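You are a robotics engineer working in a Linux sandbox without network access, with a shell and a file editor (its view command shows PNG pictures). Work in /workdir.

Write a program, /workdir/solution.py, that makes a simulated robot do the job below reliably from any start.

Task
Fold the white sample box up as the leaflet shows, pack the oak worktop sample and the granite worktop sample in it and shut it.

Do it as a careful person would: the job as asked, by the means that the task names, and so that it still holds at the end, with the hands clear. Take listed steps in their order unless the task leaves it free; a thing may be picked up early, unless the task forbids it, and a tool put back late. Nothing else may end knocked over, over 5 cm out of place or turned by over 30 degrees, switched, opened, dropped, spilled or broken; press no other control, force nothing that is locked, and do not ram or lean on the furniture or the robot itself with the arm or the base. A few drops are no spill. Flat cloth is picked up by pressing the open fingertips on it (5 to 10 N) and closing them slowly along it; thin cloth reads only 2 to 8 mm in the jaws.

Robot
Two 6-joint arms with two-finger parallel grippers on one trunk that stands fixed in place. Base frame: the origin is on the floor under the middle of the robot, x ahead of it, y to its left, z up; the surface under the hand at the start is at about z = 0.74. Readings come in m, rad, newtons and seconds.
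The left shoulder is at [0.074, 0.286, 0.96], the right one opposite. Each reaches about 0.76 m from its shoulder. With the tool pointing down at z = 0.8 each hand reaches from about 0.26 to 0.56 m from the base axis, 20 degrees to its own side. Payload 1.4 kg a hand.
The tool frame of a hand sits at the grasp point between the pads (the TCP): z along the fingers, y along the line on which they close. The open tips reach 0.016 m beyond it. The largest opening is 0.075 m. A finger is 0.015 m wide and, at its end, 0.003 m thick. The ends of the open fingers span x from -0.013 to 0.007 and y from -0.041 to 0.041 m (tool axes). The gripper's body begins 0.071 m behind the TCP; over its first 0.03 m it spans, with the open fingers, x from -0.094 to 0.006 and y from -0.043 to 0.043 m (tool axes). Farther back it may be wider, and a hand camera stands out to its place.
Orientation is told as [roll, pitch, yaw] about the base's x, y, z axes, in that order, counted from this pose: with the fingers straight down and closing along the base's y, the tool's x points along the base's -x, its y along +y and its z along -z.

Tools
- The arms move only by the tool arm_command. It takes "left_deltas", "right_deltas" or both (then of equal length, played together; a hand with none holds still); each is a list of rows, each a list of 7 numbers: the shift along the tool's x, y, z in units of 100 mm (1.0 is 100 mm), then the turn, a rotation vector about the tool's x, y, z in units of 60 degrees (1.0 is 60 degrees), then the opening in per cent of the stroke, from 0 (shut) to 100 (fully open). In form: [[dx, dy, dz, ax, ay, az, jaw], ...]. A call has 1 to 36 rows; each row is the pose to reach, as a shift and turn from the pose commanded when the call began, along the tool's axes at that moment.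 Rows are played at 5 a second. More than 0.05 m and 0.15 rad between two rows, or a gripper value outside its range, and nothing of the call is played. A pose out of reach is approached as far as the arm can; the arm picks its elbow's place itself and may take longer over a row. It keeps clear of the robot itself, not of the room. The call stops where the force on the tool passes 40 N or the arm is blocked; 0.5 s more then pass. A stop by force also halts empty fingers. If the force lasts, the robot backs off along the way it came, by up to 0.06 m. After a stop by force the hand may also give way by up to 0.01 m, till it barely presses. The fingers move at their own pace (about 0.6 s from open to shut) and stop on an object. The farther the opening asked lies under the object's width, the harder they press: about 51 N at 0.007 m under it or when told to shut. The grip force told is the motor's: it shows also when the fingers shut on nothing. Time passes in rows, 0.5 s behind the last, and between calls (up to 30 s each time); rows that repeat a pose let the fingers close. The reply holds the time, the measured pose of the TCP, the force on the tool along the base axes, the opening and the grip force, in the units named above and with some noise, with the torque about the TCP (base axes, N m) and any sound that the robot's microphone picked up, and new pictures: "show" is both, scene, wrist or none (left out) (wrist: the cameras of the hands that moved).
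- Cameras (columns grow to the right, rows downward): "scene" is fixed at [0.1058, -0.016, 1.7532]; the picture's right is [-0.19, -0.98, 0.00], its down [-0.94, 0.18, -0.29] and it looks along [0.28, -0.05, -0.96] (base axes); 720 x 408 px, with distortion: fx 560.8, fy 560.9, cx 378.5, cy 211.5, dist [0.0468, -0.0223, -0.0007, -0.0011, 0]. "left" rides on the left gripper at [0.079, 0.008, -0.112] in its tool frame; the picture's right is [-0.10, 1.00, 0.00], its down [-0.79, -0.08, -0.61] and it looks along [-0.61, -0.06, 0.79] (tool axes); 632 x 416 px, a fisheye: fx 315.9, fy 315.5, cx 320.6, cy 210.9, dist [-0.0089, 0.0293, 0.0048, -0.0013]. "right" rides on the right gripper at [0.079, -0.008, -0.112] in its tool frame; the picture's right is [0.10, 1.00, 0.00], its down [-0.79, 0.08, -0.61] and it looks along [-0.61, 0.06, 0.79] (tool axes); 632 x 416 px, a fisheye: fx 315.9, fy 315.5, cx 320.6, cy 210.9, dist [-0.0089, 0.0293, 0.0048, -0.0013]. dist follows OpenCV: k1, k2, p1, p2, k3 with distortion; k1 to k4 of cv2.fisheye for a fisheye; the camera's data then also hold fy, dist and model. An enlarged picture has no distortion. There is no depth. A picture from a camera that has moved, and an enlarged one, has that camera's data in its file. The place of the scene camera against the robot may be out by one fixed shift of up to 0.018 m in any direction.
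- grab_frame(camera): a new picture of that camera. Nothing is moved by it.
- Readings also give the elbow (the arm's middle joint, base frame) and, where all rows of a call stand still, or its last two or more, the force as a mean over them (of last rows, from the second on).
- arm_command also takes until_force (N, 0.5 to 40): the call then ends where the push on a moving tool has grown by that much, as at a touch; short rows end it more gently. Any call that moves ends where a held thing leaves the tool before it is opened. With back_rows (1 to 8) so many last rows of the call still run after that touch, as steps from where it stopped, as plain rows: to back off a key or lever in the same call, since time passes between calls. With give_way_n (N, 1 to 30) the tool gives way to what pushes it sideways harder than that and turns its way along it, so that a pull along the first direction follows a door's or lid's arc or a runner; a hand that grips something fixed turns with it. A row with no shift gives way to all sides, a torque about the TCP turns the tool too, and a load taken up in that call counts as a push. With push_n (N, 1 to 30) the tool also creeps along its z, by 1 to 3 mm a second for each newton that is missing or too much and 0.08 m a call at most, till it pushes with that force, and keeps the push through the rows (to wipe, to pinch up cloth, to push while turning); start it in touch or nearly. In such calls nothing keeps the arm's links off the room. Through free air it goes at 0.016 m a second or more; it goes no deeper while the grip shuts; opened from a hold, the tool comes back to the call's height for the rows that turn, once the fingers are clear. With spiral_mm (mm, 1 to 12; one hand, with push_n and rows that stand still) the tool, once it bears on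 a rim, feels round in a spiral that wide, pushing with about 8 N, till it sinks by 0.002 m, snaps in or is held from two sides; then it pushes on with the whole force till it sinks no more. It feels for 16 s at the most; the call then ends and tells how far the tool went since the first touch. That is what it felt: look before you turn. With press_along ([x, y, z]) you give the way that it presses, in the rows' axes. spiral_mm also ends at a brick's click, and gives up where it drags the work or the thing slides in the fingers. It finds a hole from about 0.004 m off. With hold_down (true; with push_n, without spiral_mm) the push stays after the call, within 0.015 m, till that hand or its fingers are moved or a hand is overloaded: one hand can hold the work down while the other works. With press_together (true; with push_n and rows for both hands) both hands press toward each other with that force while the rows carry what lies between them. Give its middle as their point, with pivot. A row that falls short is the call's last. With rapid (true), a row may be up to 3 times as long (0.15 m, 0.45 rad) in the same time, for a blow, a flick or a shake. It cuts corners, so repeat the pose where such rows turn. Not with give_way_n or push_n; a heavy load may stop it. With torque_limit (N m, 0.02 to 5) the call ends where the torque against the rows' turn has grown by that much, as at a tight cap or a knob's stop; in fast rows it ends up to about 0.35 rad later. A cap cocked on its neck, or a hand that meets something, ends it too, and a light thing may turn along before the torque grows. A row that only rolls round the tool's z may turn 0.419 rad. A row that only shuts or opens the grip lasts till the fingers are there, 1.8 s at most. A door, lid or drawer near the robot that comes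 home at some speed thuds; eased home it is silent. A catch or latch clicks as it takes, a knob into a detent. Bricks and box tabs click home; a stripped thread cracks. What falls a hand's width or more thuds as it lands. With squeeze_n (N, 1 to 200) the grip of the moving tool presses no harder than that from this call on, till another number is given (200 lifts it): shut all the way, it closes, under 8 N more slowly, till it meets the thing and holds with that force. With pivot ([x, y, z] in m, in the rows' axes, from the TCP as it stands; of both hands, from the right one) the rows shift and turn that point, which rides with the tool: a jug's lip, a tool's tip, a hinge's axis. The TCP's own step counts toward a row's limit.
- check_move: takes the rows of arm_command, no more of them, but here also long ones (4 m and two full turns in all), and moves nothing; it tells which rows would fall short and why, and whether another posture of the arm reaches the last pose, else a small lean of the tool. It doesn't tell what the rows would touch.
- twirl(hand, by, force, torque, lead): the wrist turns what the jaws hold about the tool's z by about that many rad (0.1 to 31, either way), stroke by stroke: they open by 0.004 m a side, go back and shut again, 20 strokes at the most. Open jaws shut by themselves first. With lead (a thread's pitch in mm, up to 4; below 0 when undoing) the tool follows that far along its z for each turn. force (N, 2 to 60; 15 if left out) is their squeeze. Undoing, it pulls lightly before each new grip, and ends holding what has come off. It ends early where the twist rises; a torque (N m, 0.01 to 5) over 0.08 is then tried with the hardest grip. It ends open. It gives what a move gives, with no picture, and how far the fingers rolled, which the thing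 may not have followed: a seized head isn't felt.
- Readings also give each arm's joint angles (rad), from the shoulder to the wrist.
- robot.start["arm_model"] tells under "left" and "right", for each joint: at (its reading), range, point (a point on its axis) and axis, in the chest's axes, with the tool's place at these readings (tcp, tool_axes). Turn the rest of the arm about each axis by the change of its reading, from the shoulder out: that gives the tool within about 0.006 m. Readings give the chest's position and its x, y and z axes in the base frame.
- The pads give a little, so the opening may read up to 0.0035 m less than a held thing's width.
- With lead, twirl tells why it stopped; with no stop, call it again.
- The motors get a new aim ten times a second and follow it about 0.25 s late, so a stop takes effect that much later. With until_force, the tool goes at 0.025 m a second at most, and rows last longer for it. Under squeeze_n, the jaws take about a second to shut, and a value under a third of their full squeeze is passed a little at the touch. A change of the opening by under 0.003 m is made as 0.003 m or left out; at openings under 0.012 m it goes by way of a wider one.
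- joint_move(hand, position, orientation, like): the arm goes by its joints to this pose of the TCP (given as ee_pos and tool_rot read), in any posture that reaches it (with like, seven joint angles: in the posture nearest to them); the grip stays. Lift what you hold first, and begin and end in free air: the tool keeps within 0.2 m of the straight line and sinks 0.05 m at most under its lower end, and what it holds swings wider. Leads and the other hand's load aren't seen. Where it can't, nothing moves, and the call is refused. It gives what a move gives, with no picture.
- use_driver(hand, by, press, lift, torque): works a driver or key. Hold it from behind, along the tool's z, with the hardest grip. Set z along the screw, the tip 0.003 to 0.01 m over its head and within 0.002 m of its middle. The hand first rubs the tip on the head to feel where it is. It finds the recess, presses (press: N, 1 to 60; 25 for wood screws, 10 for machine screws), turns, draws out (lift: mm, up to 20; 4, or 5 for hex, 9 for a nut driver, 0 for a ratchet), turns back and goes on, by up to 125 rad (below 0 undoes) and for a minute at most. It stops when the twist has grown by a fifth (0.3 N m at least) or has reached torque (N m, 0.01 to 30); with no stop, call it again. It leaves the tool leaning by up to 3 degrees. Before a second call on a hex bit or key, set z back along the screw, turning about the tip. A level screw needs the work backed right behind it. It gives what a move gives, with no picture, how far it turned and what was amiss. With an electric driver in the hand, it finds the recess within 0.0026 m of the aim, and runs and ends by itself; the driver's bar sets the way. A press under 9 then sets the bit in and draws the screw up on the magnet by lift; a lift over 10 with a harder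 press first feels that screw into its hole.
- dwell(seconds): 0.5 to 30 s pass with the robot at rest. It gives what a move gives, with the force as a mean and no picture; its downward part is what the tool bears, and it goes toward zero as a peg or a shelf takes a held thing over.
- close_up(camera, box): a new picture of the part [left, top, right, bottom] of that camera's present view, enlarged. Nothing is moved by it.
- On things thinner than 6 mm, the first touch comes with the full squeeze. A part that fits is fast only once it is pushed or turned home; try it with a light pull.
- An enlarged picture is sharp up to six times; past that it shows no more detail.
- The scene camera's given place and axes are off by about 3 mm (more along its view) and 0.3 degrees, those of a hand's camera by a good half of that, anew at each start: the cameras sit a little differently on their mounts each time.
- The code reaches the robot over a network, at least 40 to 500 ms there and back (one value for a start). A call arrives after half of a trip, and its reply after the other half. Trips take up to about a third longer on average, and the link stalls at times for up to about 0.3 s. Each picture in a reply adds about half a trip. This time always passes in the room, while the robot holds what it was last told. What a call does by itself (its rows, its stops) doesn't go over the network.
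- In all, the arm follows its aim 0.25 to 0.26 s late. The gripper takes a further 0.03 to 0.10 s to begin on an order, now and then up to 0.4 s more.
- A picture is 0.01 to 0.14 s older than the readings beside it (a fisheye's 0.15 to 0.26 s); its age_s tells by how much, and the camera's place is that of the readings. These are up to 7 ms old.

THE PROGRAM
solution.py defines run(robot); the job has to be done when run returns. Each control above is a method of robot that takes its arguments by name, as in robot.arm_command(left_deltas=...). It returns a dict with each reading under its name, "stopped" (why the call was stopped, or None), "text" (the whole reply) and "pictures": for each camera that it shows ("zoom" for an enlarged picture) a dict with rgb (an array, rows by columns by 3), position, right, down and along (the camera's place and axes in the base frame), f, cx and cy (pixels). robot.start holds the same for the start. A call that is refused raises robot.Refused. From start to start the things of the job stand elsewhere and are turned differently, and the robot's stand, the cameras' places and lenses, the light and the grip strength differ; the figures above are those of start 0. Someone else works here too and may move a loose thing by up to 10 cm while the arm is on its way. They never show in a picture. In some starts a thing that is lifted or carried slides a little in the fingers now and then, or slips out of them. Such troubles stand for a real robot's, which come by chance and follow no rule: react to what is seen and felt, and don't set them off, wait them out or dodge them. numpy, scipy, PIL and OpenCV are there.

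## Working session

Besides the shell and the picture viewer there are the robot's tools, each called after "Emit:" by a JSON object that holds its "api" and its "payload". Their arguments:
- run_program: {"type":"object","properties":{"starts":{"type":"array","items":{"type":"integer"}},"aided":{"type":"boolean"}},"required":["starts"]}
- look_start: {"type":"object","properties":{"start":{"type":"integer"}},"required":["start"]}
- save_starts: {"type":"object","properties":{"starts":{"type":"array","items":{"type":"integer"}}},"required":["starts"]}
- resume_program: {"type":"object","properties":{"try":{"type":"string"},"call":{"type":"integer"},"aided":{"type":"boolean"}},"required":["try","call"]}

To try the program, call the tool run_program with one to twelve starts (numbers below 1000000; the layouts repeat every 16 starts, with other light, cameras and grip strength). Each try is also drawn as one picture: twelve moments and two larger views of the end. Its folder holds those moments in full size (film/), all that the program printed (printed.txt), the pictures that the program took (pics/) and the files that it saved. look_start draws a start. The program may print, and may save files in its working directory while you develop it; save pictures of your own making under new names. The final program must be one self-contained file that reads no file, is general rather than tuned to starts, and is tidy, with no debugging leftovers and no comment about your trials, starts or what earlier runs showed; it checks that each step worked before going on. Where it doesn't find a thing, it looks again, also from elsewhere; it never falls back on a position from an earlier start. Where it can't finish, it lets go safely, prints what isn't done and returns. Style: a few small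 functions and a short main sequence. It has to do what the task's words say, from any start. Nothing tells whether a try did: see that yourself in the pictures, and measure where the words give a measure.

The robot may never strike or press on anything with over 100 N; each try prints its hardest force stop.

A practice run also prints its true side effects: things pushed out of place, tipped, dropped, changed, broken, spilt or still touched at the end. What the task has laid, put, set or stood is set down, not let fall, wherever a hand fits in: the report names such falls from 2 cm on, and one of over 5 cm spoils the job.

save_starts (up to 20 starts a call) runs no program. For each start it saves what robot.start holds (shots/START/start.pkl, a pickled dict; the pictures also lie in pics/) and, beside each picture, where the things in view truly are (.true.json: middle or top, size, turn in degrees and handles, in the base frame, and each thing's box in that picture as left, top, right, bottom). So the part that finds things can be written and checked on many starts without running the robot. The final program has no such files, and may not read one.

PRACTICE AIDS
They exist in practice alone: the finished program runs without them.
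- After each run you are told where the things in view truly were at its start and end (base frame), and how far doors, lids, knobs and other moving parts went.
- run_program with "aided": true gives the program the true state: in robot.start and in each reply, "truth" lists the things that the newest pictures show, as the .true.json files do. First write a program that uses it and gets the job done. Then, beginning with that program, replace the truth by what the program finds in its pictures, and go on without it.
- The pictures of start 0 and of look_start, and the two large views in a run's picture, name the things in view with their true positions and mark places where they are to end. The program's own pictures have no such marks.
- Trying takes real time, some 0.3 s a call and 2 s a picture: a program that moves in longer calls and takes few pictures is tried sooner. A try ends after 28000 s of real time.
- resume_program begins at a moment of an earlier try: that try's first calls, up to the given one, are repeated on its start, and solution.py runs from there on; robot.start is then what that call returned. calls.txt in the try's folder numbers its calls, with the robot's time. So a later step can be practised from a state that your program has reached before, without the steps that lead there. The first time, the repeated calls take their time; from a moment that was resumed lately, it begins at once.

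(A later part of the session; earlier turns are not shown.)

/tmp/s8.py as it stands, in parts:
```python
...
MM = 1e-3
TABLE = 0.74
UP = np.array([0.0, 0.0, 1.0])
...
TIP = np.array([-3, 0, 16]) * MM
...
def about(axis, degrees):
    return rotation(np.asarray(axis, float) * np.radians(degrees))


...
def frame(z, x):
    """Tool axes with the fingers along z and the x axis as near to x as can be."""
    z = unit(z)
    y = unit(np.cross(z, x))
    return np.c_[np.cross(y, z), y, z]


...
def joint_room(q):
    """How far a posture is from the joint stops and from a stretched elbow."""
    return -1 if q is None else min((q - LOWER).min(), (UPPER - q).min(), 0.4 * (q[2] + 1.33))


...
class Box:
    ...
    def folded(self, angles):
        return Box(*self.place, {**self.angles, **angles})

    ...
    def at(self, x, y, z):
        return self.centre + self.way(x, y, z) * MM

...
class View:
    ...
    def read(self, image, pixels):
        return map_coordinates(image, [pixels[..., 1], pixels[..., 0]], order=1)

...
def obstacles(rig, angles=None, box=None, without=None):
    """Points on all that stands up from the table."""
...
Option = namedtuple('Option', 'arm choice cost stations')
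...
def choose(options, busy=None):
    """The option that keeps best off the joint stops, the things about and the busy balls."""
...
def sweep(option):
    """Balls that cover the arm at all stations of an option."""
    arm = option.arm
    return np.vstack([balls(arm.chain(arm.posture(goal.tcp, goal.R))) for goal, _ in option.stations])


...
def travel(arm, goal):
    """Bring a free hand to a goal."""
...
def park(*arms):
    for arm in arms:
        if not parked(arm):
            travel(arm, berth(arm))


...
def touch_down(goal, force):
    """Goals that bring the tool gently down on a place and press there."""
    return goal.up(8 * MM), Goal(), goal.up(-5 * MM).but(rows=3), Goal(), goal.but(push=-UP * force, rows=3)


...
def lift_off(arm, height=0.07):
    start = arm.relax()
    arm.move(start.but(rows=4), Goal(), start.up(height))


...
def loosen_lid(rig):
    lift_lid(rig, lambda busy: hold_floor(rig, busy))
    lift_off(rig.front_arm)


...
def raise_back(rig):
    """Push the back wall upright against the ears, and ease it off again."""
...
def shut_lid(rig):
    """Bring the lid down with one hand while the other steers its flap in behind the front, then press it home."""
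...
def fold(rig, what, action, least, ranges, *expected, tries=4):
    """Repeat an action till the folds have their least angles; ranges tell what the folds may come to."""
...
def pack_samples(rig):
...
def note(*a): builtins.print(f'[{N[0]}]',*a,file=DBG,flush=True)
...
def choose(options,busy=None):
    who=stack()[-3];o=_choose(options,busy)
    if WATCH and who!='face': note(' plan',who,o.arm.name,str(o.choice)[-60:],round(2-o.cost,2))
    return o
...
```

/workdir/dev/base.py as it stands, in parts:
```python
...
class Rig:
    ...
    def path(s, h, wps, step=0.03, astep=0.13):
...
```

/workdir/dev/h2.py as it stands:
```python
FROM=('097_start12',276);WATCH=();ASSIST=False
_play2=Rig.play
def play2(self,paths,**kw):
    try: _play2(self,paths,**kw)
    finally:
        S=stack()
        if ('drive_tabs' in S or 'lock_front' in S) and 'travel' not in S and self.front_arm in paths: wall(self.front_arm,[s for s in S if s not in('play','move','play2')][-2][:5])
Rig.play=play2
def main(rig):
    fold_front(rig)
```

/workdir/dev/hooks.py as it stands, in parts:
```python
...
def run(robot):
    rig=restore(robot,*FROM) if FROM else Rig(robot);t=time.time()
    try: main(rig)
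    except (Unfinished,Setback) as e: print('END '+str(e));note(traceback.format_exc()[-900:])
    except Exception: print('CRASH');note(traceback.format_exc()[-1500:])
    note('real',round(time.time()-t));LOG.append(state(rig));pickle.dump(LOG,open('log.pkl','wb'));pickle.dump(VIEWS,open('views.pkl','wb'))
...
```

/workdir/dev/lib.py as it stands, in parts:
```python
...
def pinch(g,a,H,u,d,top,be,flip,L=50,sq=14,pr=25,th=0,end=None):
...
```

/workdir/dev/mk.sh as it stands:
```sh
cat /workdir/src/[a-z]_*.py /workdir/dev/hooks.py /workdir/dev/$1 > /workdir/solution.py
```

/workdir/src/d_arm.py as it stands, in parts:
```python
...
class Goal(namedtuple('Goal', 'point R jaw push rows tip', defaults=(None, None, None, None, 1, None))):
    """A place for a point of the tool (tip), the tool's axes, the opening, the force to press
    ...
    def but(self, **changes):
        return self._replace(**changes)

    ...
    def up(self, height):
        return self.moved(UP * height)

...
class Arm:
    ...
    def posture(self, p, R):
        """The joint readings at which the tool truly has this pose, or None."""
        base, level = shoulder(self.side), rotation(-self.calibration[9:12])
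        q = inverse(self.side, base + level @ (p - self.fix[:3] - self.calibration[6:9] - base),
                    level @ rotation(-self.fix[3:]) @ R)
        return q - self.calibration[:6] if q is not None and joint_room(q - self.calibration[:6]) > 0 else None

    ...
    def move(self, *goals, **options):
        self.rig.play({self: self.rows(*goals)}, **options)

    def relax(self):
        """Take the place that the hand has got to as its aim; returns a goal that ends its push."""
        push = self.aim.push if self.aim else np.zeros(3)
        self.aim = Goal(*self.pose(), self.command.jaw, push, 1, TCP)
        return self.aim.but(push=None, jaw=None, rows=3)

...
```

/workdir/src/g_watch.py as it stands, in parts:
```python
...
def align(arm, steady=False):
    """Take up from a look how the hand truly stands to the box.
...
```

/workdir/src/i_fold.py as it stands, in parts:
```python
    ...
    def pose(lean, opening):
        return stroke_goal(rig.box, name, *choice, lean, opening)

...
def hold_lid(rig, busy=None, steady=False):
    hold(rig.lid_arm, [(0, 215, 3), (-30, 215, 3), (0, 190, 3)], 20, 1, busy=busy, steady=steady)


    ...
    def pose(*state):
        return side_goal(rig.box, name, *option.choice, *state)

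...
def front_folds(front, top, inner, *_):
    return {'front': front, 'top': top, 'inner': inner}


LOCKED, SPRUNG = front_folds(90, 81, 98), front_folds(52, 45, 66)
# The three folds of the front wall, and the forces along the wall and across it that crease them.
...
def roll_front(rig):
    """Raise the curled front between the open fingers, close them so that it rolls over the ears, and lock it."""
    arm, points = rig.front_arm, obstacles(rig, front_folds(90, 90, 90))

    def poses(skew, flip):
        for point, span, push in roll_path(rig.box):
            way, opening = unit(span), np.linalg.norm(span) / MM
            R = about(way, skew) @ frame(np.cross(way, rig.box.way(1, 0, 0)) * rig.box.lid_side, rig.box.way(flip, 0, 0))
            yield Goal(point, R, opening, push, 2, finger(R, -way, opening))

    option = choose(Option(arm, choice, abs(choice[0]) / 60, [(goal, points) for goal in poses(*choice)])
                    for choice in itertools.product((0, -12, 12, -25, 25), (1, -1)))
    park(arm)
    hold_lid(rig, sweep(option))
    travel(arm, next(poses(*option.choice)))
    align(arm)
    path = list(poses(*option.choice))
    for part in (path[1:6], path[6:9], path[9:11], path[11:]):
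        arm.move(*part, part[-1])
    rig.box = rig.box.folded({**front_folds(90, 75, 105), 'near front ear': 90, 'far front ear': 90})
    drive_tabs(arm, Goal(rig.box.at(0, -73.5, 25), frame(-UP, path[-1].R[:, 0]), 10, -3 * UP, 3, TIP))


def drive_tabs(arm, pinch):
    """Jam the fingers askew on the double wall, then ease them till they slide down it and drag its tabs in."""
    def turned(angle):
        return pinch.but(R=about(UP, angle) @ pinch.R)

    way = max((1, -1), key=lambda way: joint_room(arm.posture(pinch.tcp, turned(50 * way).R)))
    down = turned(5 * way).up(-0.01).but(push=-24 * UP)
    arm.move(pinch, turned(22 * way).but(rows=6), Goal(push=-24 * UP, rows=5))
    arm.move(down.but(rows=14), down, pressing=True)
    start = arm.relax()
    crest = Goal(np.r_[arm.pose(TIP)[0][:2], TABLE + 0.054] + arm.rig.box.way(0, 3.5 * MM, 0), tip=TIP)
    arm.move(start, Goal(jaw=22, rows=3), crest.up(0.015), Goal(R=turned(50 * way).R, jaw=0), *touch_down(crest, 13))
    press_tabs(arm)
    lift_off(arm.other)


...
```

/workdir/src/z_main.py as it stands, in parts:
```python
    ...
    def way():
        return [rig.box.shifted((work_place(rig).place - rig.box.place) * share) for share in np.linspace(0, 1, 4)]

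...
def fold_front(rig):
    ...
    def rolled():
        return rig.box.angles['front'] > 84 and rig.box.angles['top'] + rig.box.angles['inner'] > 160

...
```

Emit:
{"api": "resume_program", "payload": {"try": "097_start8", "call": 215, "aided": true}}

```text
start 8: the program ran to its end; ended at 685 s after 32 calls; force stops 0; side effects: none; picture: runs/112_start8/film.png
truly, at the start (base frame, m): white sample box middle [0.435, -0.031, 0.741], turned 4.0 degrees; oak worktop sample middle [0.518, 0.355, 0.75], turned 154.0 degrees; white sample box inside top [0.435, -0.03, 0.743], turned 4.0 degrees; granite worktop sample middle [0.533, -0.407, 0.75], turned 36.0 degrees; white sample box left lid wing middle [0.321, 0.162, 0.741], turned to 0.0 degrees (shut 90.0, open 0.0); white sample box left front ear middle [0.331, -0.141, 0.741], turned to -0.0 degrees (shut 90.0, open 0.0); white sample box lid middle [0.421, 0.165, 0.741], turned to 0.0 degrees (shut 90.0, open 0.0); white sample box lid flap middle [0.415, 0.257, 0.741], turned to 0.0 degrees (shut 90.0, open 0.0); white sample box inner wall middle [0.446, -0.188, 0.741], turned to 0.0 degrees (shut 90.0, open 0.0); white sample box wall top middle [0.444, -0.16, 0.741], turned to -0.0 degrees (shut 90.0, open 0.0); white sample box left back ear middle [0.317, 0.061, 0.741], turned to 0.0 degrees (shut 90.0, open 0.0); white sample box back wall middle [0.428, 0.07, 0.741], turned to -0.0 degrees (shut 90.0, open 0.0); white sample box front wall middle [0.442, -0.132, 0.741], turned to -0.0 degrees (shut 90.0, open 0.0); white sample box left side middle [0.324, -0.039, 0.741], turned to 0.0 degrees (shut 90.0, open 0.0); white sample box right lid wing middle [0.521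, 0.176, 0.741], turned to 0.0 degrees (shut 90.0, open 0.0); white sample box right back ear middle [0.539, 0.077, 0.741], turned to 0.0 degrees (shut 90.0, open 0.0)
truly, at the end (base frame, m): white sample box middle [0.385, -0.035, 0.742], turned 0.0 degrees; oak worktop sample middle [0.518, 0.355, 0.75], turned 154.0 degrees; white sample box inside top [0.385, -0.033, 0.743], turned 0.0 degrees; granite worktop sample middle [0.533, -0.407, 0.75], turned 36.0 degrees; white sample box wall top middle [0.385, -0.109, 0.79], turned to 90.7 degrees (shut 90.0, open 0.0); white sample box front wall middle [0.385, -0.112, 0.766], turned to 89.4 degrees (shut 90.0, open 0.0); white sample box inner wall middle [0.385, -0.105, 0.766], turned to 88.4 degrees (shut 90.0, open 0.0); white sample box left side middle [0.298, -0.035, 0.766], turned to 89.3 degrees (shut 90.0, open 0.0); white sample box right side middle [0.472, -0.036, 0.766], turned to 89.3 degrees (shut 90.0, open 0.0); white sample box left back ear middle [0.292, 0.065, 0.766], turned to -14.4 degrees (shut 90.0, open 0.0); white sample box back wall middle [0.386, 0.066, 0.742], turned to -0.0 degrees (shut 90.0, open 0.0); white sample box lid flap middle [0.387, 0.254, 0.742], turned to 0.1 degrees (shut 90.0, open 0.0); white sample box right back ear middle [0.478, 0.064, 0.766], turned to -11.8 degrees (shut 90.0, open 0.0); white sample box left lid wing middle [0.285, 0.166, 0.742], turned to 0.1 degrees (shut 90.0, open 0.0); white sample box lid middle [0.386, 0.162, 0.741], turned to 0.0 degrees (shut 90.0, open 0.0); white sample box right lid wing middle [0.487, 0.165, 0.742], turned to 0.2 degrees (shut 90.0, open 0.0)
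truly, parts that move: white sample box left lid wing turns from 90 (shut) to 0 (open) degrees: 0 at the start, 0 to 0.1 on the way, 0.1 at the end; white sample box left front ear turns from 90 (shut) to 0 (open) degrees: -0 at the start, -0 to 92.6 on the way, 89.6 at the end; white sample box lid turns from 90 (shut) to 0 (open) degrees: 0 at the start, 0 to 3.1 on the way, 0 at the end; white sample box lid flap turns from 90 (shut) to 0 (open) degrees: 0 at the start, 0 to 0.1 on the way, 0.1 at the end; white sample box inner wall turns from 90 (shut) to 0 (open) degrees: 0 at the start, 0 to 106.9 on the way, 88.4 at the end; white sample box wall top turns from 90 (shut) to 0 (open) degrees: -0 at the start, -0 to 98.1 on the way, 90.7 at the end; white sample box left back ear turns from 90 (shut) to 0 (open) degrees: 0 at the start, -14.4 to 0 on the way, -14.4 at the end; white sample box back wall turns from 90 (shut) to 0 (open) degrees: -0 at the start, -4.1 to 0.3 on the way, -0 at the end
```

```bash
cd /workdir; cat runs/112*/dbg.txt | grep -v "left the tool" | tr -s ' ' | cut -c1-130; sh dev/mk.sh h2.py
```

```text
[229] drive 89.6/69.4/106.9 y=9.6 o=14.6 g=34 p=[ -3. -76.8 21.8] F=[ 1. 1. 24.]
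[230] ['heard: click, click']
[232] drive 89.6/82.2/98.1 y=6.5 o=9.9 g=3 p=[ -4.8 -76.2 -0.3] F=[ 2. 2. 20.]
[234] drive 89.5/82.2/96.9 y=7.5 o=0.0 g=42 p=[ -4.4 -75.1 50.2] F=[-2. 0. 10.]
[236] press 89.5/82.4/96.7 y=7.5 o=0.0 g=42 p=[ -4.4 -75.5 49.9] F=[-3. -0. 13.]
[238] press 89.5/85.2/93.9 y=7.6 o=0.0 g=42 p=[ -4.6 -75.8 49.2] F=[-1. 0. 18.]
[240] press 89.5/90.6/88.6 y=7.5 o=0.0 g=42 p=[ -5. -75.8 47.6] F=[-0. 1. 24.]
[242] lift_ 89.4/90.7/88.4 y=7.6 o=0.0 g=43 p=[ -4.2 -73.4 114. ] F=[ 4. 2. -2.]
[247] see front=87/89 top=68/91* inner=98/88* moved [-0.2 -1.2 -1.7] err [3.5 2.1] -0.3 0.93 0.80
[247] real 44
```

Emit:
{"api": "resume_program", "payload": {"try": "097_start12", "call": 276, "aided": true}}

```text
start 12: the program ran to its end; ended at 856 s after 29 calls; force stops 1, the hardest at 40 N; side effects: none; picture: runs/113_start12/film.png
truly, at the start (base frame, m): white sample box middle [0.372, -0.007, 0.741], turned 157.0 degrees; oak worktop sample middle [0.372, 0.215, 0.75], turned -11.0 degrees; white sample box inside top [0.371, -0.009, 0.743], turned 157.0 degrees; granite worktop sample middle [0.293, -0.443, 0.75], turned 84.0 degrees; white sample box lid middle [0.296, -0.19, 0.741], turned to 0.0 degrees (shut 90.0, open 0.0); white sample box right front ear middle [0.309, 0.13, 0.741], turned to -0.0 degrees (shut 90.0, open 0.0); white sample box left lid wing middle [0.388, -0.231, 0.741], turned to 0.0 degrees (shut 90.0, open 0.0); white sample box right side middle [0.269, 0.035, 0.741], turned to 0.0 degrees (shut 90.0, open 0.0); white sample box lid flap middle [0.261, -0.274, 0.741], turned to 0.0 degrees (shut 90.0, open 0.0); white sample box front wall middle [0.411, 0.086, 0.741], turned to -0.0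 degrees (shut 90.0, open 0.0); white sample box wall top middle [0.422, 0.112, 0.741], turned to -0.0 degrees (shut 90.0, open 0.0); white sample box back wall middle [0.333, -0.101, 0.741], turned to -0.0 degrees (shut 90.0, open 0.0); white sample box inner wall middle [0.432, 0.137, 0.741], turned to 0.0 degrees (shut 90.0, open 0.0); white sample box left back ear middle [0.436, -0.143, 0.741], turned to 0.0 degrees (shut 90.0, open 0.0); white sample box right lid wing middle [0.202, -0.154, 0.741], turned to 0.0 degrees (shut 90.0, open 0.0); white sample box right back ear middle [0.231, -0.058, 0.741], turned to 0.0 degrees (shut 90.0, open 0.0)
truly, at the end (base frame, m): white sample box middle [0.363, 0.037, 0.742], turned 178.0 degrees; oak worktop sample middle [0.443, 0.436, 0.75], turned 91.0 degrees; white sample box inside top [0.363, 0.036, 0.743], turned 178.0 degrees; granite worktop sample middle [0.293, -0.443, 0.75], turned 84.0 degrees; white sample box wall top middle [0.365, 0.111, 0.792], turned to 70.2 degrees (shut 90.0, open 0.0); white sample box inner wall middle [0.365, 0.106, 0.769], turned to 105.5 degrees (shut 90.0, open 0.0); white sample box front wall middle [0.366, 0.114, 0.766], turned to 89.5 degrees (shut 90.0, open 0.0); white sample box right side middle [0.276, 0.04, 0.766], turned to 88.7 degrees (shut 90.0, open 0.0); white sample box left side middle [0.45, 0.035, 0.766], turned to 88.6 degrees (shut 90.0, open 0.0); white sample box right back ear middle [0.266, -0.06, 0.766], turned to -14.5 degrees (shut 90.0, open 0.0); white sample box lid flap middle [0.354, -0.251, 0.742], turned to 0.1 degrees (shut 90.0, open 0.0); white sample box back wall middle [0.36, -0.064, 0.742], turned to -0.0 degrees (shut 90.0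, open 0.0); white sample box left back ear middle [0.453, -0.066, 0.766], turned to -11.9 degrees (shut 90.0, open 0.0); white sample box right lid wing middle [0.256, -0.16, 0.742], turned to 0.2 degrees (shut 90.0, open 0.0); white sample box lid middle [0.357, -0.16, 0.741], turned to 0.0 degrees (shut 90.0, open 0.0); white sample box left lid wing middle [0.458, -0.166, 0.742], turned to 0.2 degrees (shut 90.0, open 0.0)
truly, parts that move: white sample box lid turns from 90 (shut) to 0 (open) degrees: 0 at the start, -0.1 to 3.6 on the way, 0 at the end; white sample box right front ear turns from 90 (shut) to 0 (open) degrees: -0 at the start, -32 to 160.2 on the way, 89.6 at the end; white sample box left lid wing turns from 90 (shut) to 0 (open) degrees: 0 at the start, 0 to 0.2 on the way, 0.2 at the end; white sample box right side turns from 90 (shut) to 0 (open) degrees: 0 at the start, 0 to 150.3 on the way, 88.7 at the end; white sample box lid flap turns from 90 (shut) to 0 (open) degrees: 0 at the start, 0 to 0.1 on the way, 0.1 at the end; white sample box front wall turns from 90 (shut) to 0 (open) degrees: -0 at the start, -0 to 90.6 on the way, 89.5 at the end; white sample box wall top turns from 90 (shut) to 0 (open) degrees: -0 at the start, -0.1 to 98 on the way, 70.2 at the end; white sample box back wall turns from 90 (shut) to 0 (open) degrees: -0 at the start, -4.8 to 2.4 on the way, -0 at the end
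[305] END could not roll the front wall over and lock it
```

```bash
cd /workdir; cat runs/113*/dbg.txt | grep -v "left the tool" | tr -s ' ' | cut -c1-130
```

```text
[282] align roll_front l [-2.1 -5. 0. ] [ 0.1 -0.6 -0.9 0.1 -0.2 -0. ] err [-18.1 -1.6] 1.8
[288] drive 89.6/69.9/106.6 y=9.4 o=14.3 g=31 p=[ -7.2 -77.9 20. ] F=[ 2. 2. 20.]
[290] drive 89.7/70.0/107.0 y=9.0 o=11.2 g=13 p=[ -8.1 -75.5 13.1] F=[ 1. 1. 22.]
[292] drive 89.6/70.4/106.2 y=9.4 o=0.0 g=44 p=[-11.9 -73.8 52.9] F=[-2. 1. 8.]
[294] press 89.6/70.6/105.9 y=9.5 o=0.0 g=45 p=[-11.9 -73.4 52.1] F=[-1. -0. 14.]
[296] press 89.5/70.9/105.5 y=9.6 o=0.0 g=44 p=[-13.6 -73.5 51.2] F=[ 1. 2. 19.]
[298] press 89.5/71.0/105.2 y=9.7 o=0.0 g=45 p=[-15.9 -74.5 49.2] F=[ 0. 1. 23.]
[300] lift_ 89.5/70.3/105.6 y=10.0 o=0.0 g=44 p=[-14.5 -74.5 118.2] F=[ 0. -0. -2.]
[305] see front=90/90 top=64/70* inner=98/106* moved [-0.9 4.3 0.8] err [-16.1 3.8] 1.6 0.97 0.99
[305] !! END could not roll the front wall over and lock it
[305] Traceback (most recent call last):
 File "solution.py", line 2027, in run
 try: main(rig)
 ~~~~^^^^^
 File "solution.py", line 2045, in main
 fold_front(rig)
 ~~~~~~~~~~^^^^^
 File "solution.py", line 1880, in fold_front
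 ensure(rig, 'roll the front wall over and lock it', lambda: rig.clicked and rolled(), roll, look, 1)
 ~~~~~~^^^^^^^^^^^^^^^^^^^^^^^^^^^^^^^^^^^^^^^^^^^^^^^^^^^^^^^^^^^^^^^^^^^^^^^^^^^^^^^^^^^^^^^^^^^^^^
 File "solution.py", line 1791, in ensure
 raise Unfinished(f'could not {what}')
<run_path>.Unfinished: could not roll the front wall over and lock it

[305] real 45
```

```bash
cd /workdir; grep -m3 -o "err \[[^]]*\] [-0-9.]*" runs/097_start12/dbg.txt; python - <<'E'
s=open('src/i_fold.py').read()
a=s.index("def drive_tabs");b=s.index("    start = arm.relax()\n    crest")
s=s[:a]+'''def drive_tabs(arm, pinch):
    """Pinch the double wall lightly and slide down it, which drags the inner wall's tabs into their slots."""
    across = max((about(UP, turn) @ pinch.R for turn in (50, -50)), key=lambda R: joint_room(arm.posture(pinch.tcp, R)))
    down = pinch.up(-0.012).but(push=-26 * UP)
    arm.move(pinch.but(jaw=None), pinch, pinch)
    arm.move(down.but(rows=8), down, pressing=True)
'''+s[b:]
s=s.replace("Goal(R=turned(50 * way).R, jaw=0)","Goal(R=across, jaw=0)").replace("Goal(rig.box.at(0, -73.5, 25), frame(-UP, path[-1].R[:, 0]), 10, -3 * UP, 3, TIP)","Goal(rig.box.at(0, -73.5, 23), frame(-UP, path[-1].R[:, 0]), 6.5, -2 * UP, 2, TIP)")
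open('src/i_fold.py','w').write(s)
E
sed -i 's/note(traceback.format_exc()\[-900:\])/note([f.name for f in traceback.extract_tb(e.__traceback__)][2:])/' dev/hooks.py; sh dev/mk.sh h2.py; grep -n "Goal(\*(old" src/d_arm.py; grep -n "between = " src/d_arm.py
```

```text
err [-15.    2.3] 1.7
err [-5. -1.] 0
err [-20.   1.] 2
101:            goal = Goal(*(old if new is None else new for old, new in zip(kept, goal)))
106:                between = Goal(*(a + (b - a) * share for a, b in zip(start, goal)))
```

```bash
cd /workdir; sed -i 's/arm.move(pinch.but(jaw=None), pinch, pinch)/arm.move(pinch.but(jaw=None, rows=2), pinch, pinch.but(rows=4))/; s/6.5, -2 \* UP, 2, TIP)/6.5, -2 * UP, 1, TIP)/' src/i_fold.py; sh dev/mk.sh h2.py
```

```text
(no output)
```

Emit:
{"api": "resume_program", "payload": {"try": "097_start12", "call": 276, "aided": true}}

```text
start 12: the program ran to its end; ended at 856 s after 31 calls; force stops 0; side effects: none; picture: runs/114_start12/film.png
truly, at the start (base frame, m): white sample box middle [0.372, -0.007, 0.741], turned 157.0 degrees; oak worktop sample middle [0.372, 0.215, 0.75], turned -11.0 degrees; white sample box inside top [0.371, -0.009, 0.743], turned 157.0 degrees; granite worktop sample middle [0.293, -0.443, 0.75], turned 84.0 degrees; white sample box lid middle [0.296, -0.19, 0.741], turned to 0.0 degrees (shut 90.0, open 0.0); white sample box right front ear middle [0.309, 0.13, 0.741], turned to -0.0 degrees (shut 90.0, open 0.0); white sample box left lid wing middle [0.388, -0.231, 0.741], turned to 0.0 degrees (shut 90.0, open 0.0); white sample box right side middle [0.269, 0.035, 0.741], turned to 0.0 degrees (shut 90.0, open 0.0); white sample box lid flap middle [0.261, -0.274, 0.741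], turned to 0.0 degrees (shut 90.0, open 0.0); white sample box front wall middle [0.411, 0.086, 0.741], turned to -0.0 degrees (shut 90.0, open 0.0); white sample box wall top middle [0.422, 0.112, 0.741], turned to -0.0 degrees (shut 90.0, open 0.0); white sample box back wall middle [0.333, -0.101, 0.741], turned to -0.0 degrees (shut 90.0, open 0.0); white sample box inner wall middle [0.432, 0.137, 0.741], turned to 0.0 degrees (shut 90.0, open 0.0); white sample box left back ear middle [0.436, -0.143, 0.741], turned to 0.0 degrees (shut 90.0, open 0.0); white sample box right lid wing middle [0.202, -0.154, 0.741], turned to 0.0 degrees (shut 90.0, open 0.0); white sample box right back ear middle [0.231, -0.058, 0.741], turned to 0.0 degrees (shut 90.0, open 0.0)
truly, at the end (base frame, m): white sample box middle [0.365, 0.037, 0.742], turned 178.0 degrees; oak worktop sample middle [0.443, 0.436, 0.75], turned 91.0 degrees; white sample box inside top [0.365, 0.035, 0.743], turned 178.0 degrees; granite worktop sample middle [0.293, -0.443, 0.75], turned 84.0 degrees; white sample box wall top middle [0.368, 0.11, 0.791], turned to 90.3 degrees (shut 90.0, open 0.0); white sample box inner wall middle [0.368, 0.107, 0.766], turned to 88.9 degrees (shut 90.0, open 0.0); white sample box front wall middle [0.368, 0.114, 0.766], turned to 89.4 degrees (shut 90.0, open 0.0); white sample box right side middle [0.278, 0.041, 0.766], turned to 89.2 degrees (shut 90.0, open 0.0); white sample box left side middle [0.452, 0.033, 0.766], turned to 89.2 degrees (shut 90.0, open 0.0); white sample box right back ear middle [0.267, -0.059, 0.766], turned to -14.5 degrees (shut 90.0, open 0.0); white sample box back wall middle [0.361, -0.064, 0.742], turned to -0.3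 degrees (shut 90.0, open 0.0); white sample box lid flap middle [0.353, -0.252, 0.742], turned to 0.1 degrees (shut 90.0, open 0.0); white sample box left back ear middle [0.453, -0.067, 0.766], turned to -11.9 degrees (shut 90.0, open 0.0); white sample box right lid wing middle [0.256, -0.159, 0.742], turned to 0.2 degrees (shut 90.0, open 0.0); white sample box lid middle [0.357, -0.16, 0.741], turned to 0.2 degrees (shut 90.0, open 0.0); white sample box left lid wing middle [0.457, -0.168, 0.742], turned to 0.2 degrees (shut 90.0, open 0.0)
truly, parts that move: white sample box lid turns from 90 (shut) to 0 (open) degrees: 0 at the start, 0 to 0.6 on the way, 0.2 at the end; white sample box right front ear turns from 90 (shut) to 0 (open) degrees: -0 at the start, -0 to 93.3 on the way, 89.6 at the end; white sample box left lid wing turns from 90 (shut) to 0 (open) degrees: 0 at the start, 0 to 0.2 on the way, 0.2 at the end; white sample box right side turns from 90 (shut) to 0 (open) degrees: 0 at the start, 0 to 90.4 on the way, 89.2 at the end; white sample box lid flap turns from 90 (shut) to 0 (open) degrees: 0 at the start, 0 to 0.1 on the way, 0.1 at the end; white sample box front wall turns from 90 (shut) to 0 (open) degrees: -0 at the start, -0 to 90.6 on the way, 89.4 at the end; white sample box wall top turns from 90 (shut) to 0 (open) degrees: -0 at the start, -0 to 98.2 on the way, 90.3 at the end; white sample box back wall turns from 90 (shut) to 0 (open) degrees: -0 at the start, -0.9 to 0.3 on the way, -0.3 at the end
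```

```bash
cd /workdir; cat runs/114*/dbg.txt | tr -s ' ' | cut -c1-130
```

```text
[282] align roll_front l [-2.1 -4.8 0. ] [ 0. -0.7 -1.2 0.1 -0.2 0. ] err [-18.1 -1.4] 1.8
[284] STOP stopped in row 9 (left hand): the held thing left the tool; the commanded pose is now the ['play2', 'play', 'play']
[286] STOP stopped in row 5 (left hand): the held thing left the tool; the commanded pose is now the ['play2', 'play', 'play']
[290] drive 89.9/72.0/108.1 y=6.4 o=8.8 g=24 p=[ -3.5 -74.8 23.9] F=[3. 1. 4.]
[291] ['heard: click, click']
[292] drive 90.0/80.2/100.2 y=6.4 o=8.8 g=25 p=[ -8.5 -76.2 14.7] F=[ 2. -1. 31.]
[294] drive 89.5/79.8/99.2 y=7.6 o=0.0 g=44 p=[ -9.9 -71.3 51.9] F=[3. 1. 9.]
[296] press 89.5/80.6/98.5 y=7.5 o=0.0 g=44 p=[ -9.6 -72.1 51.1] F=[ 2. 2. 12.]
[298] press 89.4/83.4/95.7 y=7.5 o=0.0 g=45 p=[-11.6 -72.5 49.6] F=[-0. 1. 17.]
[300] press 89.4/89.6/89.6 y=7.5 o=0.0 g=45 p=[-14. -73. 46.9] F=[-0. 2. 22.]
[302] lift_ 89.4/90.3/88.9 y=7.5 o=0.0 g=44 p=[-13.4 -72.2 115.9] F=[ 1. 1. -3.]
[307] see front=91/89 top=64/90* inner=98/89* ffe=84/90* moved [1.1 4.4 0.2] err [-16. 4.] 1.0 0.97 0.98
[307] real 44
```

```bash
cd /workdir; python - <<'E'
s=open('src/i_fold.py').read()
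a=s.index("    rig.box = rig.box.folded({**front_folds(90, 75, 105)")
s=s[:a]+'''    rig.box = rig.box.folded({**LOCKED, 'near front ear': 90, 'far front ear': 90})
    drive_tabs(arm, option.choice[1])


def wall_pinch(box, flip):
    return Goal(box.at(0, -73.5, 23), frame(-UP, box.way(flip, 0, 0)), tip=TIP)


def drive_tabs(arm, flip):
    """Pinch the double wall lightly and slide down it, which drags the tabs into their slots, then seat it from above."""
    rig, pinch = arm.rig, wall_pinch(arm.rig.box, flip)
    across = max((about(UP, turn) @ pinch.R for turn in (50, -50)), key=lambda R: joint_room(arm.posture(pinch.tcp, R)))
    for jaw in (6.7, 7.6, 5.6):
        down = pinch.up(-0.012).but(push=-26 * UP)
        arm.move(pinch.but(rows=2), Goal(jaw=jaw), Goal(push=-2 * UP, rows=4))
        arm.move(down.but(rows=8), down, pressing=True)
        crest = Goal(np.r_[arm.pose(TIP)[0][:2], TABLE + 0.054] + rig.box.way(0, 3 * MM, 0), tip=TIP)
        arm.move(arm.relax(), Goal(jaw=17), Goal(rows=2))
        if rig.clicked:
            break
    arm.move(Goal(jaw=24), crest.up(0.015), Goal(R=across, jaw=0), *touch_down(crest, 13))
    arm.move(Goal(push=-29 * UP, rows=8), Goal(push=-29 * UP, rows=4), pressing=True)
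    lift_off(arm)
    lift_off(arm.other)


def lock_front(rig):
    """Lock a front wall that stands rolled over with its tabs short of their slots."""
    arm, points = rig.front_arm, obstacles(rig)
    option = choose(Option(arm, flip, 0, [(wall_pinch(rig.box, flip).up(height), points) for height in (0.06, 0)])
                    for flip in (1, -1))
    park(arm)
    hold_lid(rig, sweep(option))
    travel(arm, wall_pinch(rig.box, option.choice).up(0.06).but(jaw=36))
    align(arm)
    drive_tabs(arm, option.choice)
'''
s=s.replace("LOCKED, SPRUNG = front_folds(90, 81, 98)","LOCKED, SPRUNG = front_folds(90, 88, 91)")
open('src/i_fold.py','w').write(s)
s=open('src/z_main.py').read()
s=s.replace("return rig.box.angles['front'] > 84 and rig.box.angles['top'] + rig.box.angles['inner'] > 160","return rig.box.angles['front'] > 82 and rig.box.angles['inner'] > 80")
s=s.replace("roll, look, 1)","roll, look, 5)")
open('src/z_main.py','w').write(s)
E
cat src/j_lid.py src/k_samples.py src/g_watch.py
```

```text
# ------------------------------------------------------------------- the lid

def lift_lid(rig, busy_floor, goal=60):
    """Lift the flat lid by a wing, far enough for the fingers to get under it afterwards."""
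    arm, rest = rig.lid_arm, 0.6 * (goal - 22)
    shapes = [rig.box.folded({'back': angle}) for angle in (*np.linspace(0, goal, 5), rest)]
    option = choose(option for name, s in (('near wing', -1), ('far wing', 1)) for option in grip_options(
        arm, shapes, name, [(113 * s, 238)], (-s, 0), [skew * s for skew in (35, 50, 20, 60)],
        lambda skew, flip: abs(abs(skew) - 40) / 100))
    busy_floor(sweep(option))
    pose = take(option, {}, 34)
    there = [pose({'back': angle}).but(push=rig.box.way(0, -sin(angle), cos(angle)))
             for angle in np.linspace(0, goal, 9)[1:]]
    back = [pose({'back': angle}) for angle in np.linspace(goal, rest, 5)[1:]]
    arm.move(*there, there[-1].but(push=1.3 * there[-1].push, rows=3), *back, *letting_go(back[-1], 30))


def hold_floor(rig, busy):
    park(rig.lid_arm)
    hold(rig.front_arm, [(0, 10, 3), (0, -10, 3)], 14, -1, (45, 38, 52), busy)


def loosen_lid(rig):
    lift_lid(rig, lambda busy: hold_floor(rig, busy))
    lift_off(rig.front_arm)


def push_goal(box, back, lid, heading, spin, gap=0):
    """The pose in which the shut fingertips push the lid from behind, or wait a gap short of it."""
    point, axes = box.folded({'back': back, 'lid': lid}).on('lid', 0, 247.7, -1.4 - gap)
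    lean, way = np.interp(back + lid, (40, 90, 180), (72, 62, 30)), box.way(sin(heading), -cos(heading), 0)
    R = frame(way * sin(lean) - UP * cos(lean), box.way(-cos(heading), -sin(heading), 0)) @ about(UP, spin * box.lid_side)
    return Goal(point, R, 0, 2 * axes[:, 2] * (gap == 0), 3, leading(R, axes[:, 2]))


def plan_push(rig, path):
    clouds = [obstacles(rig, {'back': back, 'lid': lid}) for back, lid in path]
    return choose(Option(rig.lid_arm, choice, abs(choice[0] - 20) / 100,
                         [(push_goal(rig.box, *folds, *choice), points) for folds, points in zip(path, clouds)])
                  for choice in itertools.product((20, 0, 35), (0, 90, 180, 270)))


def push_lid(rig, option, path, steady=False):
    """Push the lid through pairs of angles of the back and the lid."""
    arm = option.arm
    travel(arm, push_goal(rig.box, *path[0], *option.choice, 15).moved(rig.box.way(0, 0.06, 0)))
    align(arm, steady)
    goals = [push_goal(rig.box, *folds, *option.choice) for folds in path[1:]]
    arm.move(push_goal(rig.box, *path[0], *option.choice, 15), *goals, goals[-1].but(rows=2))


def raise_back(rig):
    """Push the back wall upright against the ears, and ease it off again."""
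    path = [(rig.box.angles['back'], rig.box.angles['lid']), (50, 0), (70, 0), (91, 8)]
    option = plan_push(rig, path)
    hold_floor(rig, sweep(option))
    push_lid(rig, option, path)
    clear = push_goal(rig.box, 36, 0, *option.choice, 10)
    option.arm.move(push_goal(rig.box, 70, 0, *option.choice).but(push=None), clear,
                    clear.moved(rig.box.way(0, 0.05, 0)))
    lift_off(rig.front_arm)


def fork_goal(arm, lid, force=0, reach=60, rise=0, opening=None):
    """The pose with one fingertip on the lid and the other behind the back wall, which it keeps upright."""
    box = arm.rig.box
    point, axes = box.folded({'back': 90, 'lid': lid}).on('lid', 0, 125.7 + reach, -1.4)
    span = point - box.at(0, 78.6, 38 + rise)
    opening = min(OPEN, opening or np.linalg.norm(span) / MM)
    across = box.way(1, 0, 0) * np.sign(box.way(1, 0, 0) @ arm.aim.R[:, 0])
    z = np.cross(across, span)
    R = frame(-np.sign(z[2]) * z, across)
    return Goal(point, R, opening, 2.5 * axes[:, 2] - box.way(0, force, 0), 4, finger(R, span, opening))


def shut_lid(rig):
    """Bring the lid down with one hand while the other steers its flap in behind the front, then press it home."""
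    pusher, guide, angles = rig.lid_arm, rig.front_arm, rig.box.angles
    lid = min(angles['lid'], 42)
    path = [(angles['back'], angles['lid'])] + [(back, lid) for back in (50, 70, 90) if back > angles['back']]
    path += [(90, (lid + 42) / 2), (90, 42)]
    option = plan_push(rig, path)
    park(pusher)
    hold(guide, [(0, -75, 52)], 10, -1, (50,), sweep(option))
    push_lid(rig, option, path, steady=True)
    pusher.move(fork_goal(pusher, 50, 0, 100, 30, 20), fork_goal(pusher, 56, 0, 60, 20, OPEN),
                fork_goal(pusher, 56, opening=OPEN), fork_goal(pusher, 56))
    box = rig.box

    def flap(angle, gap=0):
        return box.folded({'back': 90, 'lid': 56, 'flap': angle}).on('flap', 0, 298.7, -1.4 - gap)[0]

    near = flap(angles['flap'], 12)
    guide.move(Goal(box.at(0, -78, 54), rows=3, tip=TIP), Goal(box.at(0, -115, 70)),
               Goal(near - box.way(0, 0.03, 0)), Goal(near))
    stages = [(56, flap(angles['flap']), 0), (56, flap(min(angles['flap'] + 20, 85)), 1.5), (56, flap(90), 3),
              (56, flap(104), 4), (64, box.at(0, -54, 80), 4), (71, box.at(0, -56, 67), 4),
              (78, box.at(0, -58, 59), 4), (80, box.at(0, -76, 60), 0)]
    for part in (stages[:4], stages[4:5], stages[5:6], stages[6:7], stages[7:]):
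        rig.play({pusher: pusher.rows(*(fork_goal(pusher, lid, force) for lid, _, force in part)),
                  guide: guide.rows(*(Goal(point, push=box.way(0, force, 0), rows=4) for _, point, force in part))})
    guide.move(Goal(box.at(0, -110, 75)), Goal(box.at(0, -90, 100)), Goal(box.at(0, -50, 88)),
               Goal(box.at(0, -50, 72), rows=3), Goal(box.at(0, -52, 52), push=-4 * UP, rows=6),
               Goal(push=-12 * UP, rows=4))
    start = pusher.relax()
    pusher.move(start.moved(box.way(0, 5, 10) * MM).but(jaw=OPEN), start.up(0.06))
    start = guide.relax()
    guide.move(start.but(rows=6), start.up(0.01).but(rows=6), start.up(0.08))


# --------------------------------------------------------------- the samples

SAMPLE_LOOKOUTS = ((0.45, 0.36), (0.45, 0.5), (0.45, 0.16), (0.58, 0.3), (0.33, 0.3))
GRIP_HEIGHT = 0.019
# A place for a sample: x, y and yaw, the height of what it lies on there, and its drawback.
Spot = namedtuple('Spot', 'place height cost')


def sight_samples(rig, view, names):
    """Note the named samples that a picture shows, and the bare table; returns the names found."""
    table, (foot, right, left) = ground(view), rig.leaflet
    rig.bare |= table.seen & (table.paler < 0.13) & (table.brighter > -0.6)
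    x, y = np.moveaxis(PLAN, -1, 0)
    allowed = (x > rig.table_edge) & (abs(y) < 0.65) & ~((x > foot) & (y > right) & (y < left))
    found = []
    for name in names:
        score, place = spot_sample(name, view, allowed)
        if score > 0.55:
            rig.samples[name] = place
            found.append(name)
    return found


def find_samples(rig, names):
    """Look for the samples, first where they last were, then all over the table."""
    missing = list(names)
    spots = [rig.samples.pop(name)[:2] for name in names if name in rig.samples]
    for x, y in spots + [(x, y * side) for x, y in SAMPLE_LOOKOUTS for side in (1, -1)]:
        arm = rig.arms[int(y < 0)]
        park(arm.other)
        with contextlib.suppress(Setback):
            view = face(arm, np.array([x, y, TABLE]), 0.38, (-60, -90, -30, 0))
            missing = [name for name in missing if name not in sight_samples(rig, view, [name])]
        if not missing:
            return
    raise Unfinished(f'the {missing[0]} sample was not found')


def footprint(place):
    corners = np.array(list(itertools.product(np.linspace(-0.5, 0.5, 5), (-0.5, 0, 0.5), [0]))) * SAMPLE
    return corners @ about(UP, place[2]).T + [*place[:2], TABLE]


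def on_box(box, place):
    """A sample's outline in the box's own millimetres."""
    return (footprint(place) - box.centre) @ box.axes / MM


def packed(rig, name):
    return (abs(on_box(rig.box, rig.samples[name])[:, :2]) < (92, 82)).all()


def work_place(rig):
    """The box at the place where both hands can best work on it."""
    room = 0.182 if rig.box.angles['near side'] > 70 else 0.15
    x, side = min(max(0.395, rig.table_edge + 0.09), rig.leaflet[0] - room), rig.box.lid_side
    return Box(x, -0.035 * side, 90 - 87 * side, rig.box.angles)


def in_the_way(rig, place, margin=0):
    """Whether a sample here would be met by the hands at their work, or by the box on its way there."""
    goal = work_place(rig)
    x, y, _ = on_box(goal, place).T
    if ((abs(x) < np.where(y > -230, 165, 100) + margin) & (y > -340 - margin) & (y < 345 + margin)).any():
        return True
    way = [rig.box.shifted((goal.place - rig.box.place) * share).surface()[:, :2] for share in np.linspace(0, 1, 5)]
    return np.linalg.norm(np.vstack(way)[:, None] - footprint(place)[:, :2], axis=2).min() < (22 + margin) * MM


def side_spots(rig, name):
    """Places on the bare table, out of the way, the nearest first."""
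    table = cv2.erode(cv2.morphologyEx(np.uint8(rig.bare), cv2.MORPH_CLOSE, np.ones((21, 21))), np.ones((35, 35)))
    here, others = rig.samples[name], [place for other, place in rig.samples.items() if other != name]
    spots = []
    for x, y in itertools.product(np.arange(0.34, 0.51, 0.04), np.sign(here[1]) * np.arange(0.38, 0.53, 0.02)):
        cell = np.int32(np.round(([x, y] - PLAN[0, 0]) / CELL))
        if table[tuple(cell)] and all(np.hypot(*(place[:2] - (x, y))) > 0.14 for place in others):
            spots += [Spot(np.array([x, y, yaw]), 0, np.hypot(*(here[:2] - (x, y))) + abs(x - 0.42) + abs(yaw - 90) / 900)
                       for yaw in (90, 45, 135, 0) if not in_the_way(rig, (x, y, yaw), 15)]
    return sorted(spots, key=lambda spot: spot.cost)[:6]


def box_spots(rig, name):
    """The free half of the box."""
    box = rig.box
    taken = [on_box(box, place)[:, 0].mean() for other, place in rig.samples.items() if other != name and packed(rig, other)]
    far = taken[0] < 0 if taken else (rig.samples[name][1] - box.place[1]) * box.lid_side < 0
    return [Spot(np.r_[box.at(36 if far else -36, 4, 0)[:2], box.place[2] + 90], CARD * MM, 0)]


def sample_goal(place, height, turn, lean):
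    R = about(UP, place[2] + turn) @ about([0, 1, 0], lean) @ DOWN
    return Goal(np.array([*place[:2], TABLE + height + GRIP_HEIGHT]), R, tip=TCP)


def carry_path(start, end, points):
    """Goals from one place to another, as low as the things between allow."""
    turn = rotation_vector(end.R @ start.R.T)
    shares = np.linspace(0, 1, int(np.linalg.norm(end.point - start.point) / 0.04) + 2)
    line = start.point + shares[:, None] * (end.point - start.point)
    near = np.linalg.norm(line[:, None, :2] - points[:, :2], axis=2) < 0.1
    heights = np.maximum(np.where(near, points[:, 2], 0).max(1, initial=0) + 0.018, TABLE + 0.016) + GRIP_HEIGHT
    return [Goal(np.r_[point[:2], height], rotation(turn * share) @ start.R, tip=TCP)
            for point, height, share in zip(line, heights, shares)]


def plan_carry(rig, name, spots):
    """Choose the arm, the spot and the grip, in which the jaws may square the sample up by a twist."""
    here = rig.samples[name]
    points = obstacles(rig, without=name)

    def options():
        for spot, lean, twist, turn, end_turn in itertools.product(
                spots, (0, -15, 15, -30, 30, -45, 45), (0, -12, 12, -24, 24), (0, 180), (0, 180)):
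            start, end = sample_goal(here, 0, turn + twist, lean), sample_goal(spot.place, spot.height, end_turn, lean)
            turning = np.linalg.norm(rotation_vector(end.R @ start.R.T))
            stations = [(goal, points) for goal in (start.up(0.07), start, end, end.up(0.08), *carry_path(start, end, points))]
            for arm in rig.arms:
                yield Option(arm, (spot, turn + twist, end_turn, lean),
                             spot.cost + abs(lean) / 60 + abs(twist) / 30 + turning / 10, stations)

    return choose(options())


def hover_over(rig, name, spots):
    """Bring the open hand over a sample, and follow it if it has been moved meanwhile."""
    for _ in range(4):
        option, planned = plan_carry(rig, name, spots(rig, name)), rig.samples[name]
        park(option.arm.other)
        travel(option.arm, option.stations[0][0].but(jaw=OPEN))
        if not sight_samples(rig, option.arm.look(), [name]):
            find_samples(rig, [name])
        elif np.linalg.norm(rig.samples[name][:2] - planned[:2]) < 0.02 and abs(sin(rig.samples[name][2] - planned[2])) < 0.14:
            rig.samples[name][2] -= 180 * round((rig.samples[name][2] - planned[2]) / 180)
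            return option
    raise Setback('the sample would not keep still')


def carry_sample(rig, name, spots):
    """Pick a sample up, carry it low to one of the spots and set it down."""
    option = hover_over(rig, name, spots)
    arm, (spot, turn, end_turn, lean) = option.arm, option.choice
    start, end = sample_goal(rig.samples[name], 0, turn, lean), sample_goal(spot.place, spot.height, end_turn, lean)
    path = carry_path(start, end, obstacles(rig, without=name))
    arm.move(start.up(0.03), start.but(rows=3), Goal(), Goal(jaw=0), Goal(rows=3))
    if not 44 < arm.opening() < 56:
        raise Setback('the fingers missed the sample')
    weight = UP * {'oak': 0.7, 'granite': 2.7}[name]
    try:
        arm.move(*(goal.but(push=weight) for goal in path), Goal(push=weight, rows=2), carrying=True)
        if arm.opening() < 44:
            raise Setback('the sample slipped out')
        arm.move(end.up(0.01).but(push=weight, rows=3), end.up(-3 * MM).but(push=-UP, rows=3), Goal(push=-UP),
                 carrying=True)
    finally:
        rig.samples[name] = np.r_[arm.pose()[0][:2], spot.place[2]]
    arm.move(Goal(jaw=63), Goal(rows=2), end.up(0.1))


# ---------------------------------------------------------- watching the box

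def fit(box, views, ranges, freedom=1.0):
    """Fit the box, lying about as given, to the pictures, and search the named folds through their ranges."""
    fullest = max(views, key=lambda view: len(support(box, view)))
    for view in views:
        view.correct(np.zeros(6))
    box = box.shifted(slide(box, fullest))
    if ranges:
        box = unfold(refine(box, views, freedom=freedom, reaches=(5, 3))[0], views, ranges)
    loose = [(name, 6 if name in ranges else 3) for name in NAMES[1:]
             if name in ranges or max(box.angles[name], box.angles[PANELS[name].parent]) > 3]
    return refine(box, views, loose, freedom)[0]


def align(arm, steady=False):
    """Take up from a look how the hand truly stands to the box.

    Steady keeps the box's reckoned place, by which the other hand is working. A poor
    match is a setback; less is asked of the next one, as the box is inspected in between.
    """
    rig, view = arm.rig, arm.look()
    if len(support(rig.box, view)) <= 40:
        return
    seen = fit(rig.box, [view], {}, 0.2)
    arm.in_doubt = agreement(seen, view) < (0.35 if arm.in_doubt else 0.55)
    if arm.in_doubt or steady and np.linalg.norm(seen.centre - rig.box.centre) > 0.012:
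        raise Setback('the box is not as it was')
    rig.box = rig.box if steady else seen
    back = about(UP, rig.box.place[2] - seen.place[2])
    p = back @ (view.pivot + view.error[:3] - seen.centre) + rig.box.centre
    arm.fix = np.r_[p - view.pivot, rotation_vector(back @ rotation(view.error[3:]))]


def best_fit(guesses, views, ranges):
    """The guess that fits the pictures best, fitted, or None if the first picture bears out none."""
    fits = []
    for guess in guesses:
        if len(support(guess, views[0])) > 40:
            box = fit(guess, views, ranges)
            if agreement(box, views[0]) > 0.65:
                fits.append((evidence(box, views), box))
    return max(fits, key=lambda pair: pair[0])[1] if fits else None


def search(rig, ranges, shapes):
    """Look for the box all over the table."""
    for (x, y), arm in itertools.product(LOOKOUTS[:3], rig.arms):
        park(arm.other)
        view = face(arm, np.array([x, y, TABLE]), 0.45)
        yaws = rig.box.place[2] + np.arange(-45, 46, 3)
        box = best_fit([guess for shape in shapes for guess in locate(shape, view, yaws)[:2]], [view], ranges)
        if box:
            return box
    raise Unfinished('the box was lost from sight')


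def inspect(rig, ranges, *expected):
    """Measure the box's place and the named folds with both cameras, beginning from the folds known and expected."""
    shapes = [rig.box.folded(angles) for angles in ({}, *expected)]
    chosen = np.isin(SURFACE_PANEL, [NAMES.index(name) for name in ranges or ['floor']])
    spot = (2 * shapes[-1].surface()[chosen].mean(0) + rig.box.centre) / 3
    arm = min(rig.arms, key=lambda arm: parked(arm) - 0.1 * arm.side * np.sign(spot[1]))
    park(arm.other)
    views = [face(arm, spot, 0.32), arm.other.look()]
    rig.box = best_fit(shapes, views, ranges) or search(rig, ranges, shapes)
```

```bash
cd /workdir; cat > dev/h2.py <<'E'
FROM=('097_start3',409);WATCH=('loosen_lid','raise_back','shut_lid');ASSIST=False
def main(rig):
    ranges = {'back': (0, 70), 'lid': (-4, 30)}
    fold(rig, 'lift the lid', lambda: loosen_lid(rig), {'back': 14}, ranges, {'back': 19})
    fold(rig, 'raise the back wall', lambda: raise_back(rig), {'back': 28}, ranges, {'back': 35})
    pack_samples(rig);note('packed')
    fold(rig, 'shut the lid', lambda: shut_lid(rig), {'back': 82, 'lid': 85},
         {'back': (10, 94), 'lid': (0, 100), 'flap': (0, 100)}, {'back': 88, 'lid': 94, 'flap': 86},tries=1)
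    park(*rig.arms)
E
sh dev/mk.sh h2.py
```

```text
(no output)
```

Emit:
{"api": "resume_program", "payload": {"try": "097_start3", "call": 409, "aided": true}}

```text
start 3: the program ran to its end; ended at 1400 s after 92 calls; force stops 0; side effects: none; picture: runs/115_start3/film.png
truly, at the start (base frame, m): white sample box middle [0.449, -0.16, 0.741], turned -8.0 degrees; oak worktop sample middle [0.5, 0.295, 0.75], turned 128.0 degrees; white sample box inside top [0.45, -0.159, 0.743], turned -8.0 degrees; granite worktop sample middle [0.479, -0.438, 0.75], turned 162.0 degrees; white sample box inner wall middle [0.426, -0.315, 0.741], turned to 0.0 degrees (shut 90.0, open 0.0); white sample box left front ear middle [0.325, -0.245, 0.741], turned to -0.0 degrees (shut 90.0, open 0.0); short pine block middle [0.55, 0.68, 0.91], turned -5.0 degrees; white sample box wall top middle [0.431, -0.288, 0.741], turned to -0.0 degrees (shut 90.0, open 0.0); white sample box front wall middle [0.435, -0.26, 0.741], turned to -0.0 degrees (shut 90.0, open 0.0); white sample box lid flap middle [0.492, 0.125, 0.741], turned to 0.0 degrees (shut 90.0, open 0.0); white sample box left lid wing middle [0.379, 0.053, 0.741], turned to 0.0 degrees (shut 90.0, open 0.0); white sample box left side middle [0.339, -0.144, 0.741], turned to 0.0 degrees (shut 90.0, open 0.0)
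truly, at the end (base frame, m): white sample box middle [0.395, -0.034, 0.741], turned 4.0 degrees; oak worktop sample middle [0.36, -0.03, 0.753], turned 94.0 degrees; white sample box inside top [0.395, -0.032, 0.743], turned 4.0 degrees; granite worktop sample middle [0.431, -0.028, 0.753], turned -86.0 degrees; white sample box left side middle [0.308, -0.04, 0.766], turned to 88.8 degrees (shut 90.0, open 0.0); white sample box wall top middle [0.4, -0.107, 0.791], turned to 81.4 degrees (shut 90.0, open 0.0); white sample box left back ear middle [0.331, 0.036, 0.767], turned to 87.8 degrees (shut 90.0, open 0.0); white sample box inner wall middle [0.4, -0.104, 0.767], turned to 97.7 degrees (shut 90.0, open 0.0); white sample box front wall middle [0.4, -0.111, 0.766], turned to 89.5 degrees (shut 90.0, open 0.0); white sample box left lid wing middle [0.303, 0.122, 0.833], turned to 90.1 degrees (shut 90.0, open 0.0); white sample box lid flap middle [0.381, 0.19, 0.881], turned to 55.5 degrees (shut 90.0, open 0.0); white sample box back wall middle [0.389, 0.062, 0.756], turned to 36.9 degrees (shut 90.0, open 0.0); white sample box right back ear middle [0.45, 0.046, 0.767], turned to 84.5 degrees (shut 90.0, open 0.0); white sample box lid middle [0.384, 0.137, 0.816], turned to 2.4 degrees (shut 90.0, open 0.0); white sample box right side middle [0.482, -0.028, 0.766], turned to 88.8 degrees (shut 90.0, open 0.0); white sample box right lid wing middle [0.467, 0.133, 0.833], turned to 87.7 degrees (shut 90.0, open 0.0)
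truly, parts that move: white sample box inner wall turns from 90 (shut) to 0 (open) degrees: 0 at the start, 0 to 106.5 on the way, 97.7 at the end; white sample box left front ear turns from 90 (shut) to 0 (open) degrees: -0 at the start, -39.1 to 160.4 on the way, 89.6 at the end; white sample box wall top turns from 90 (shut) to 0 (open) degrees: -0 at the start, -0 to 98.2 on the way, 81.4 at the end; white sample box front wall turns from 90 (shut) to 0 (open) degrees: -0 at the start, -0 to 90.6 on the way, 89.5 at the end; white sample box lid flap turns from 90 (shut) to 0 (open) degrees: 0 at the start, 0 to 55.8 on the way, 55.5 at the end; white sample box left lid wing turns from 90 (shut) to 0 (open) degrees: 0 at the start, 0 to 92.3 on the way, 90.1 at the end; white sample box left side turns from 90 (shut) to 0 (open) degrees: 0 at the start, 0 to 152.3 on the way, 88.8 at the end; white sample box right front ear turns from 90 (shut) to 0 (open) degrees: -0 at the start, -28 to 155 on the way, 89.6 at the end
[433] raise the back wall: the box is not as it was; looking again
[491] shut the lid: the box is not as it was; looking again
[501] END could not shut the lid
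```

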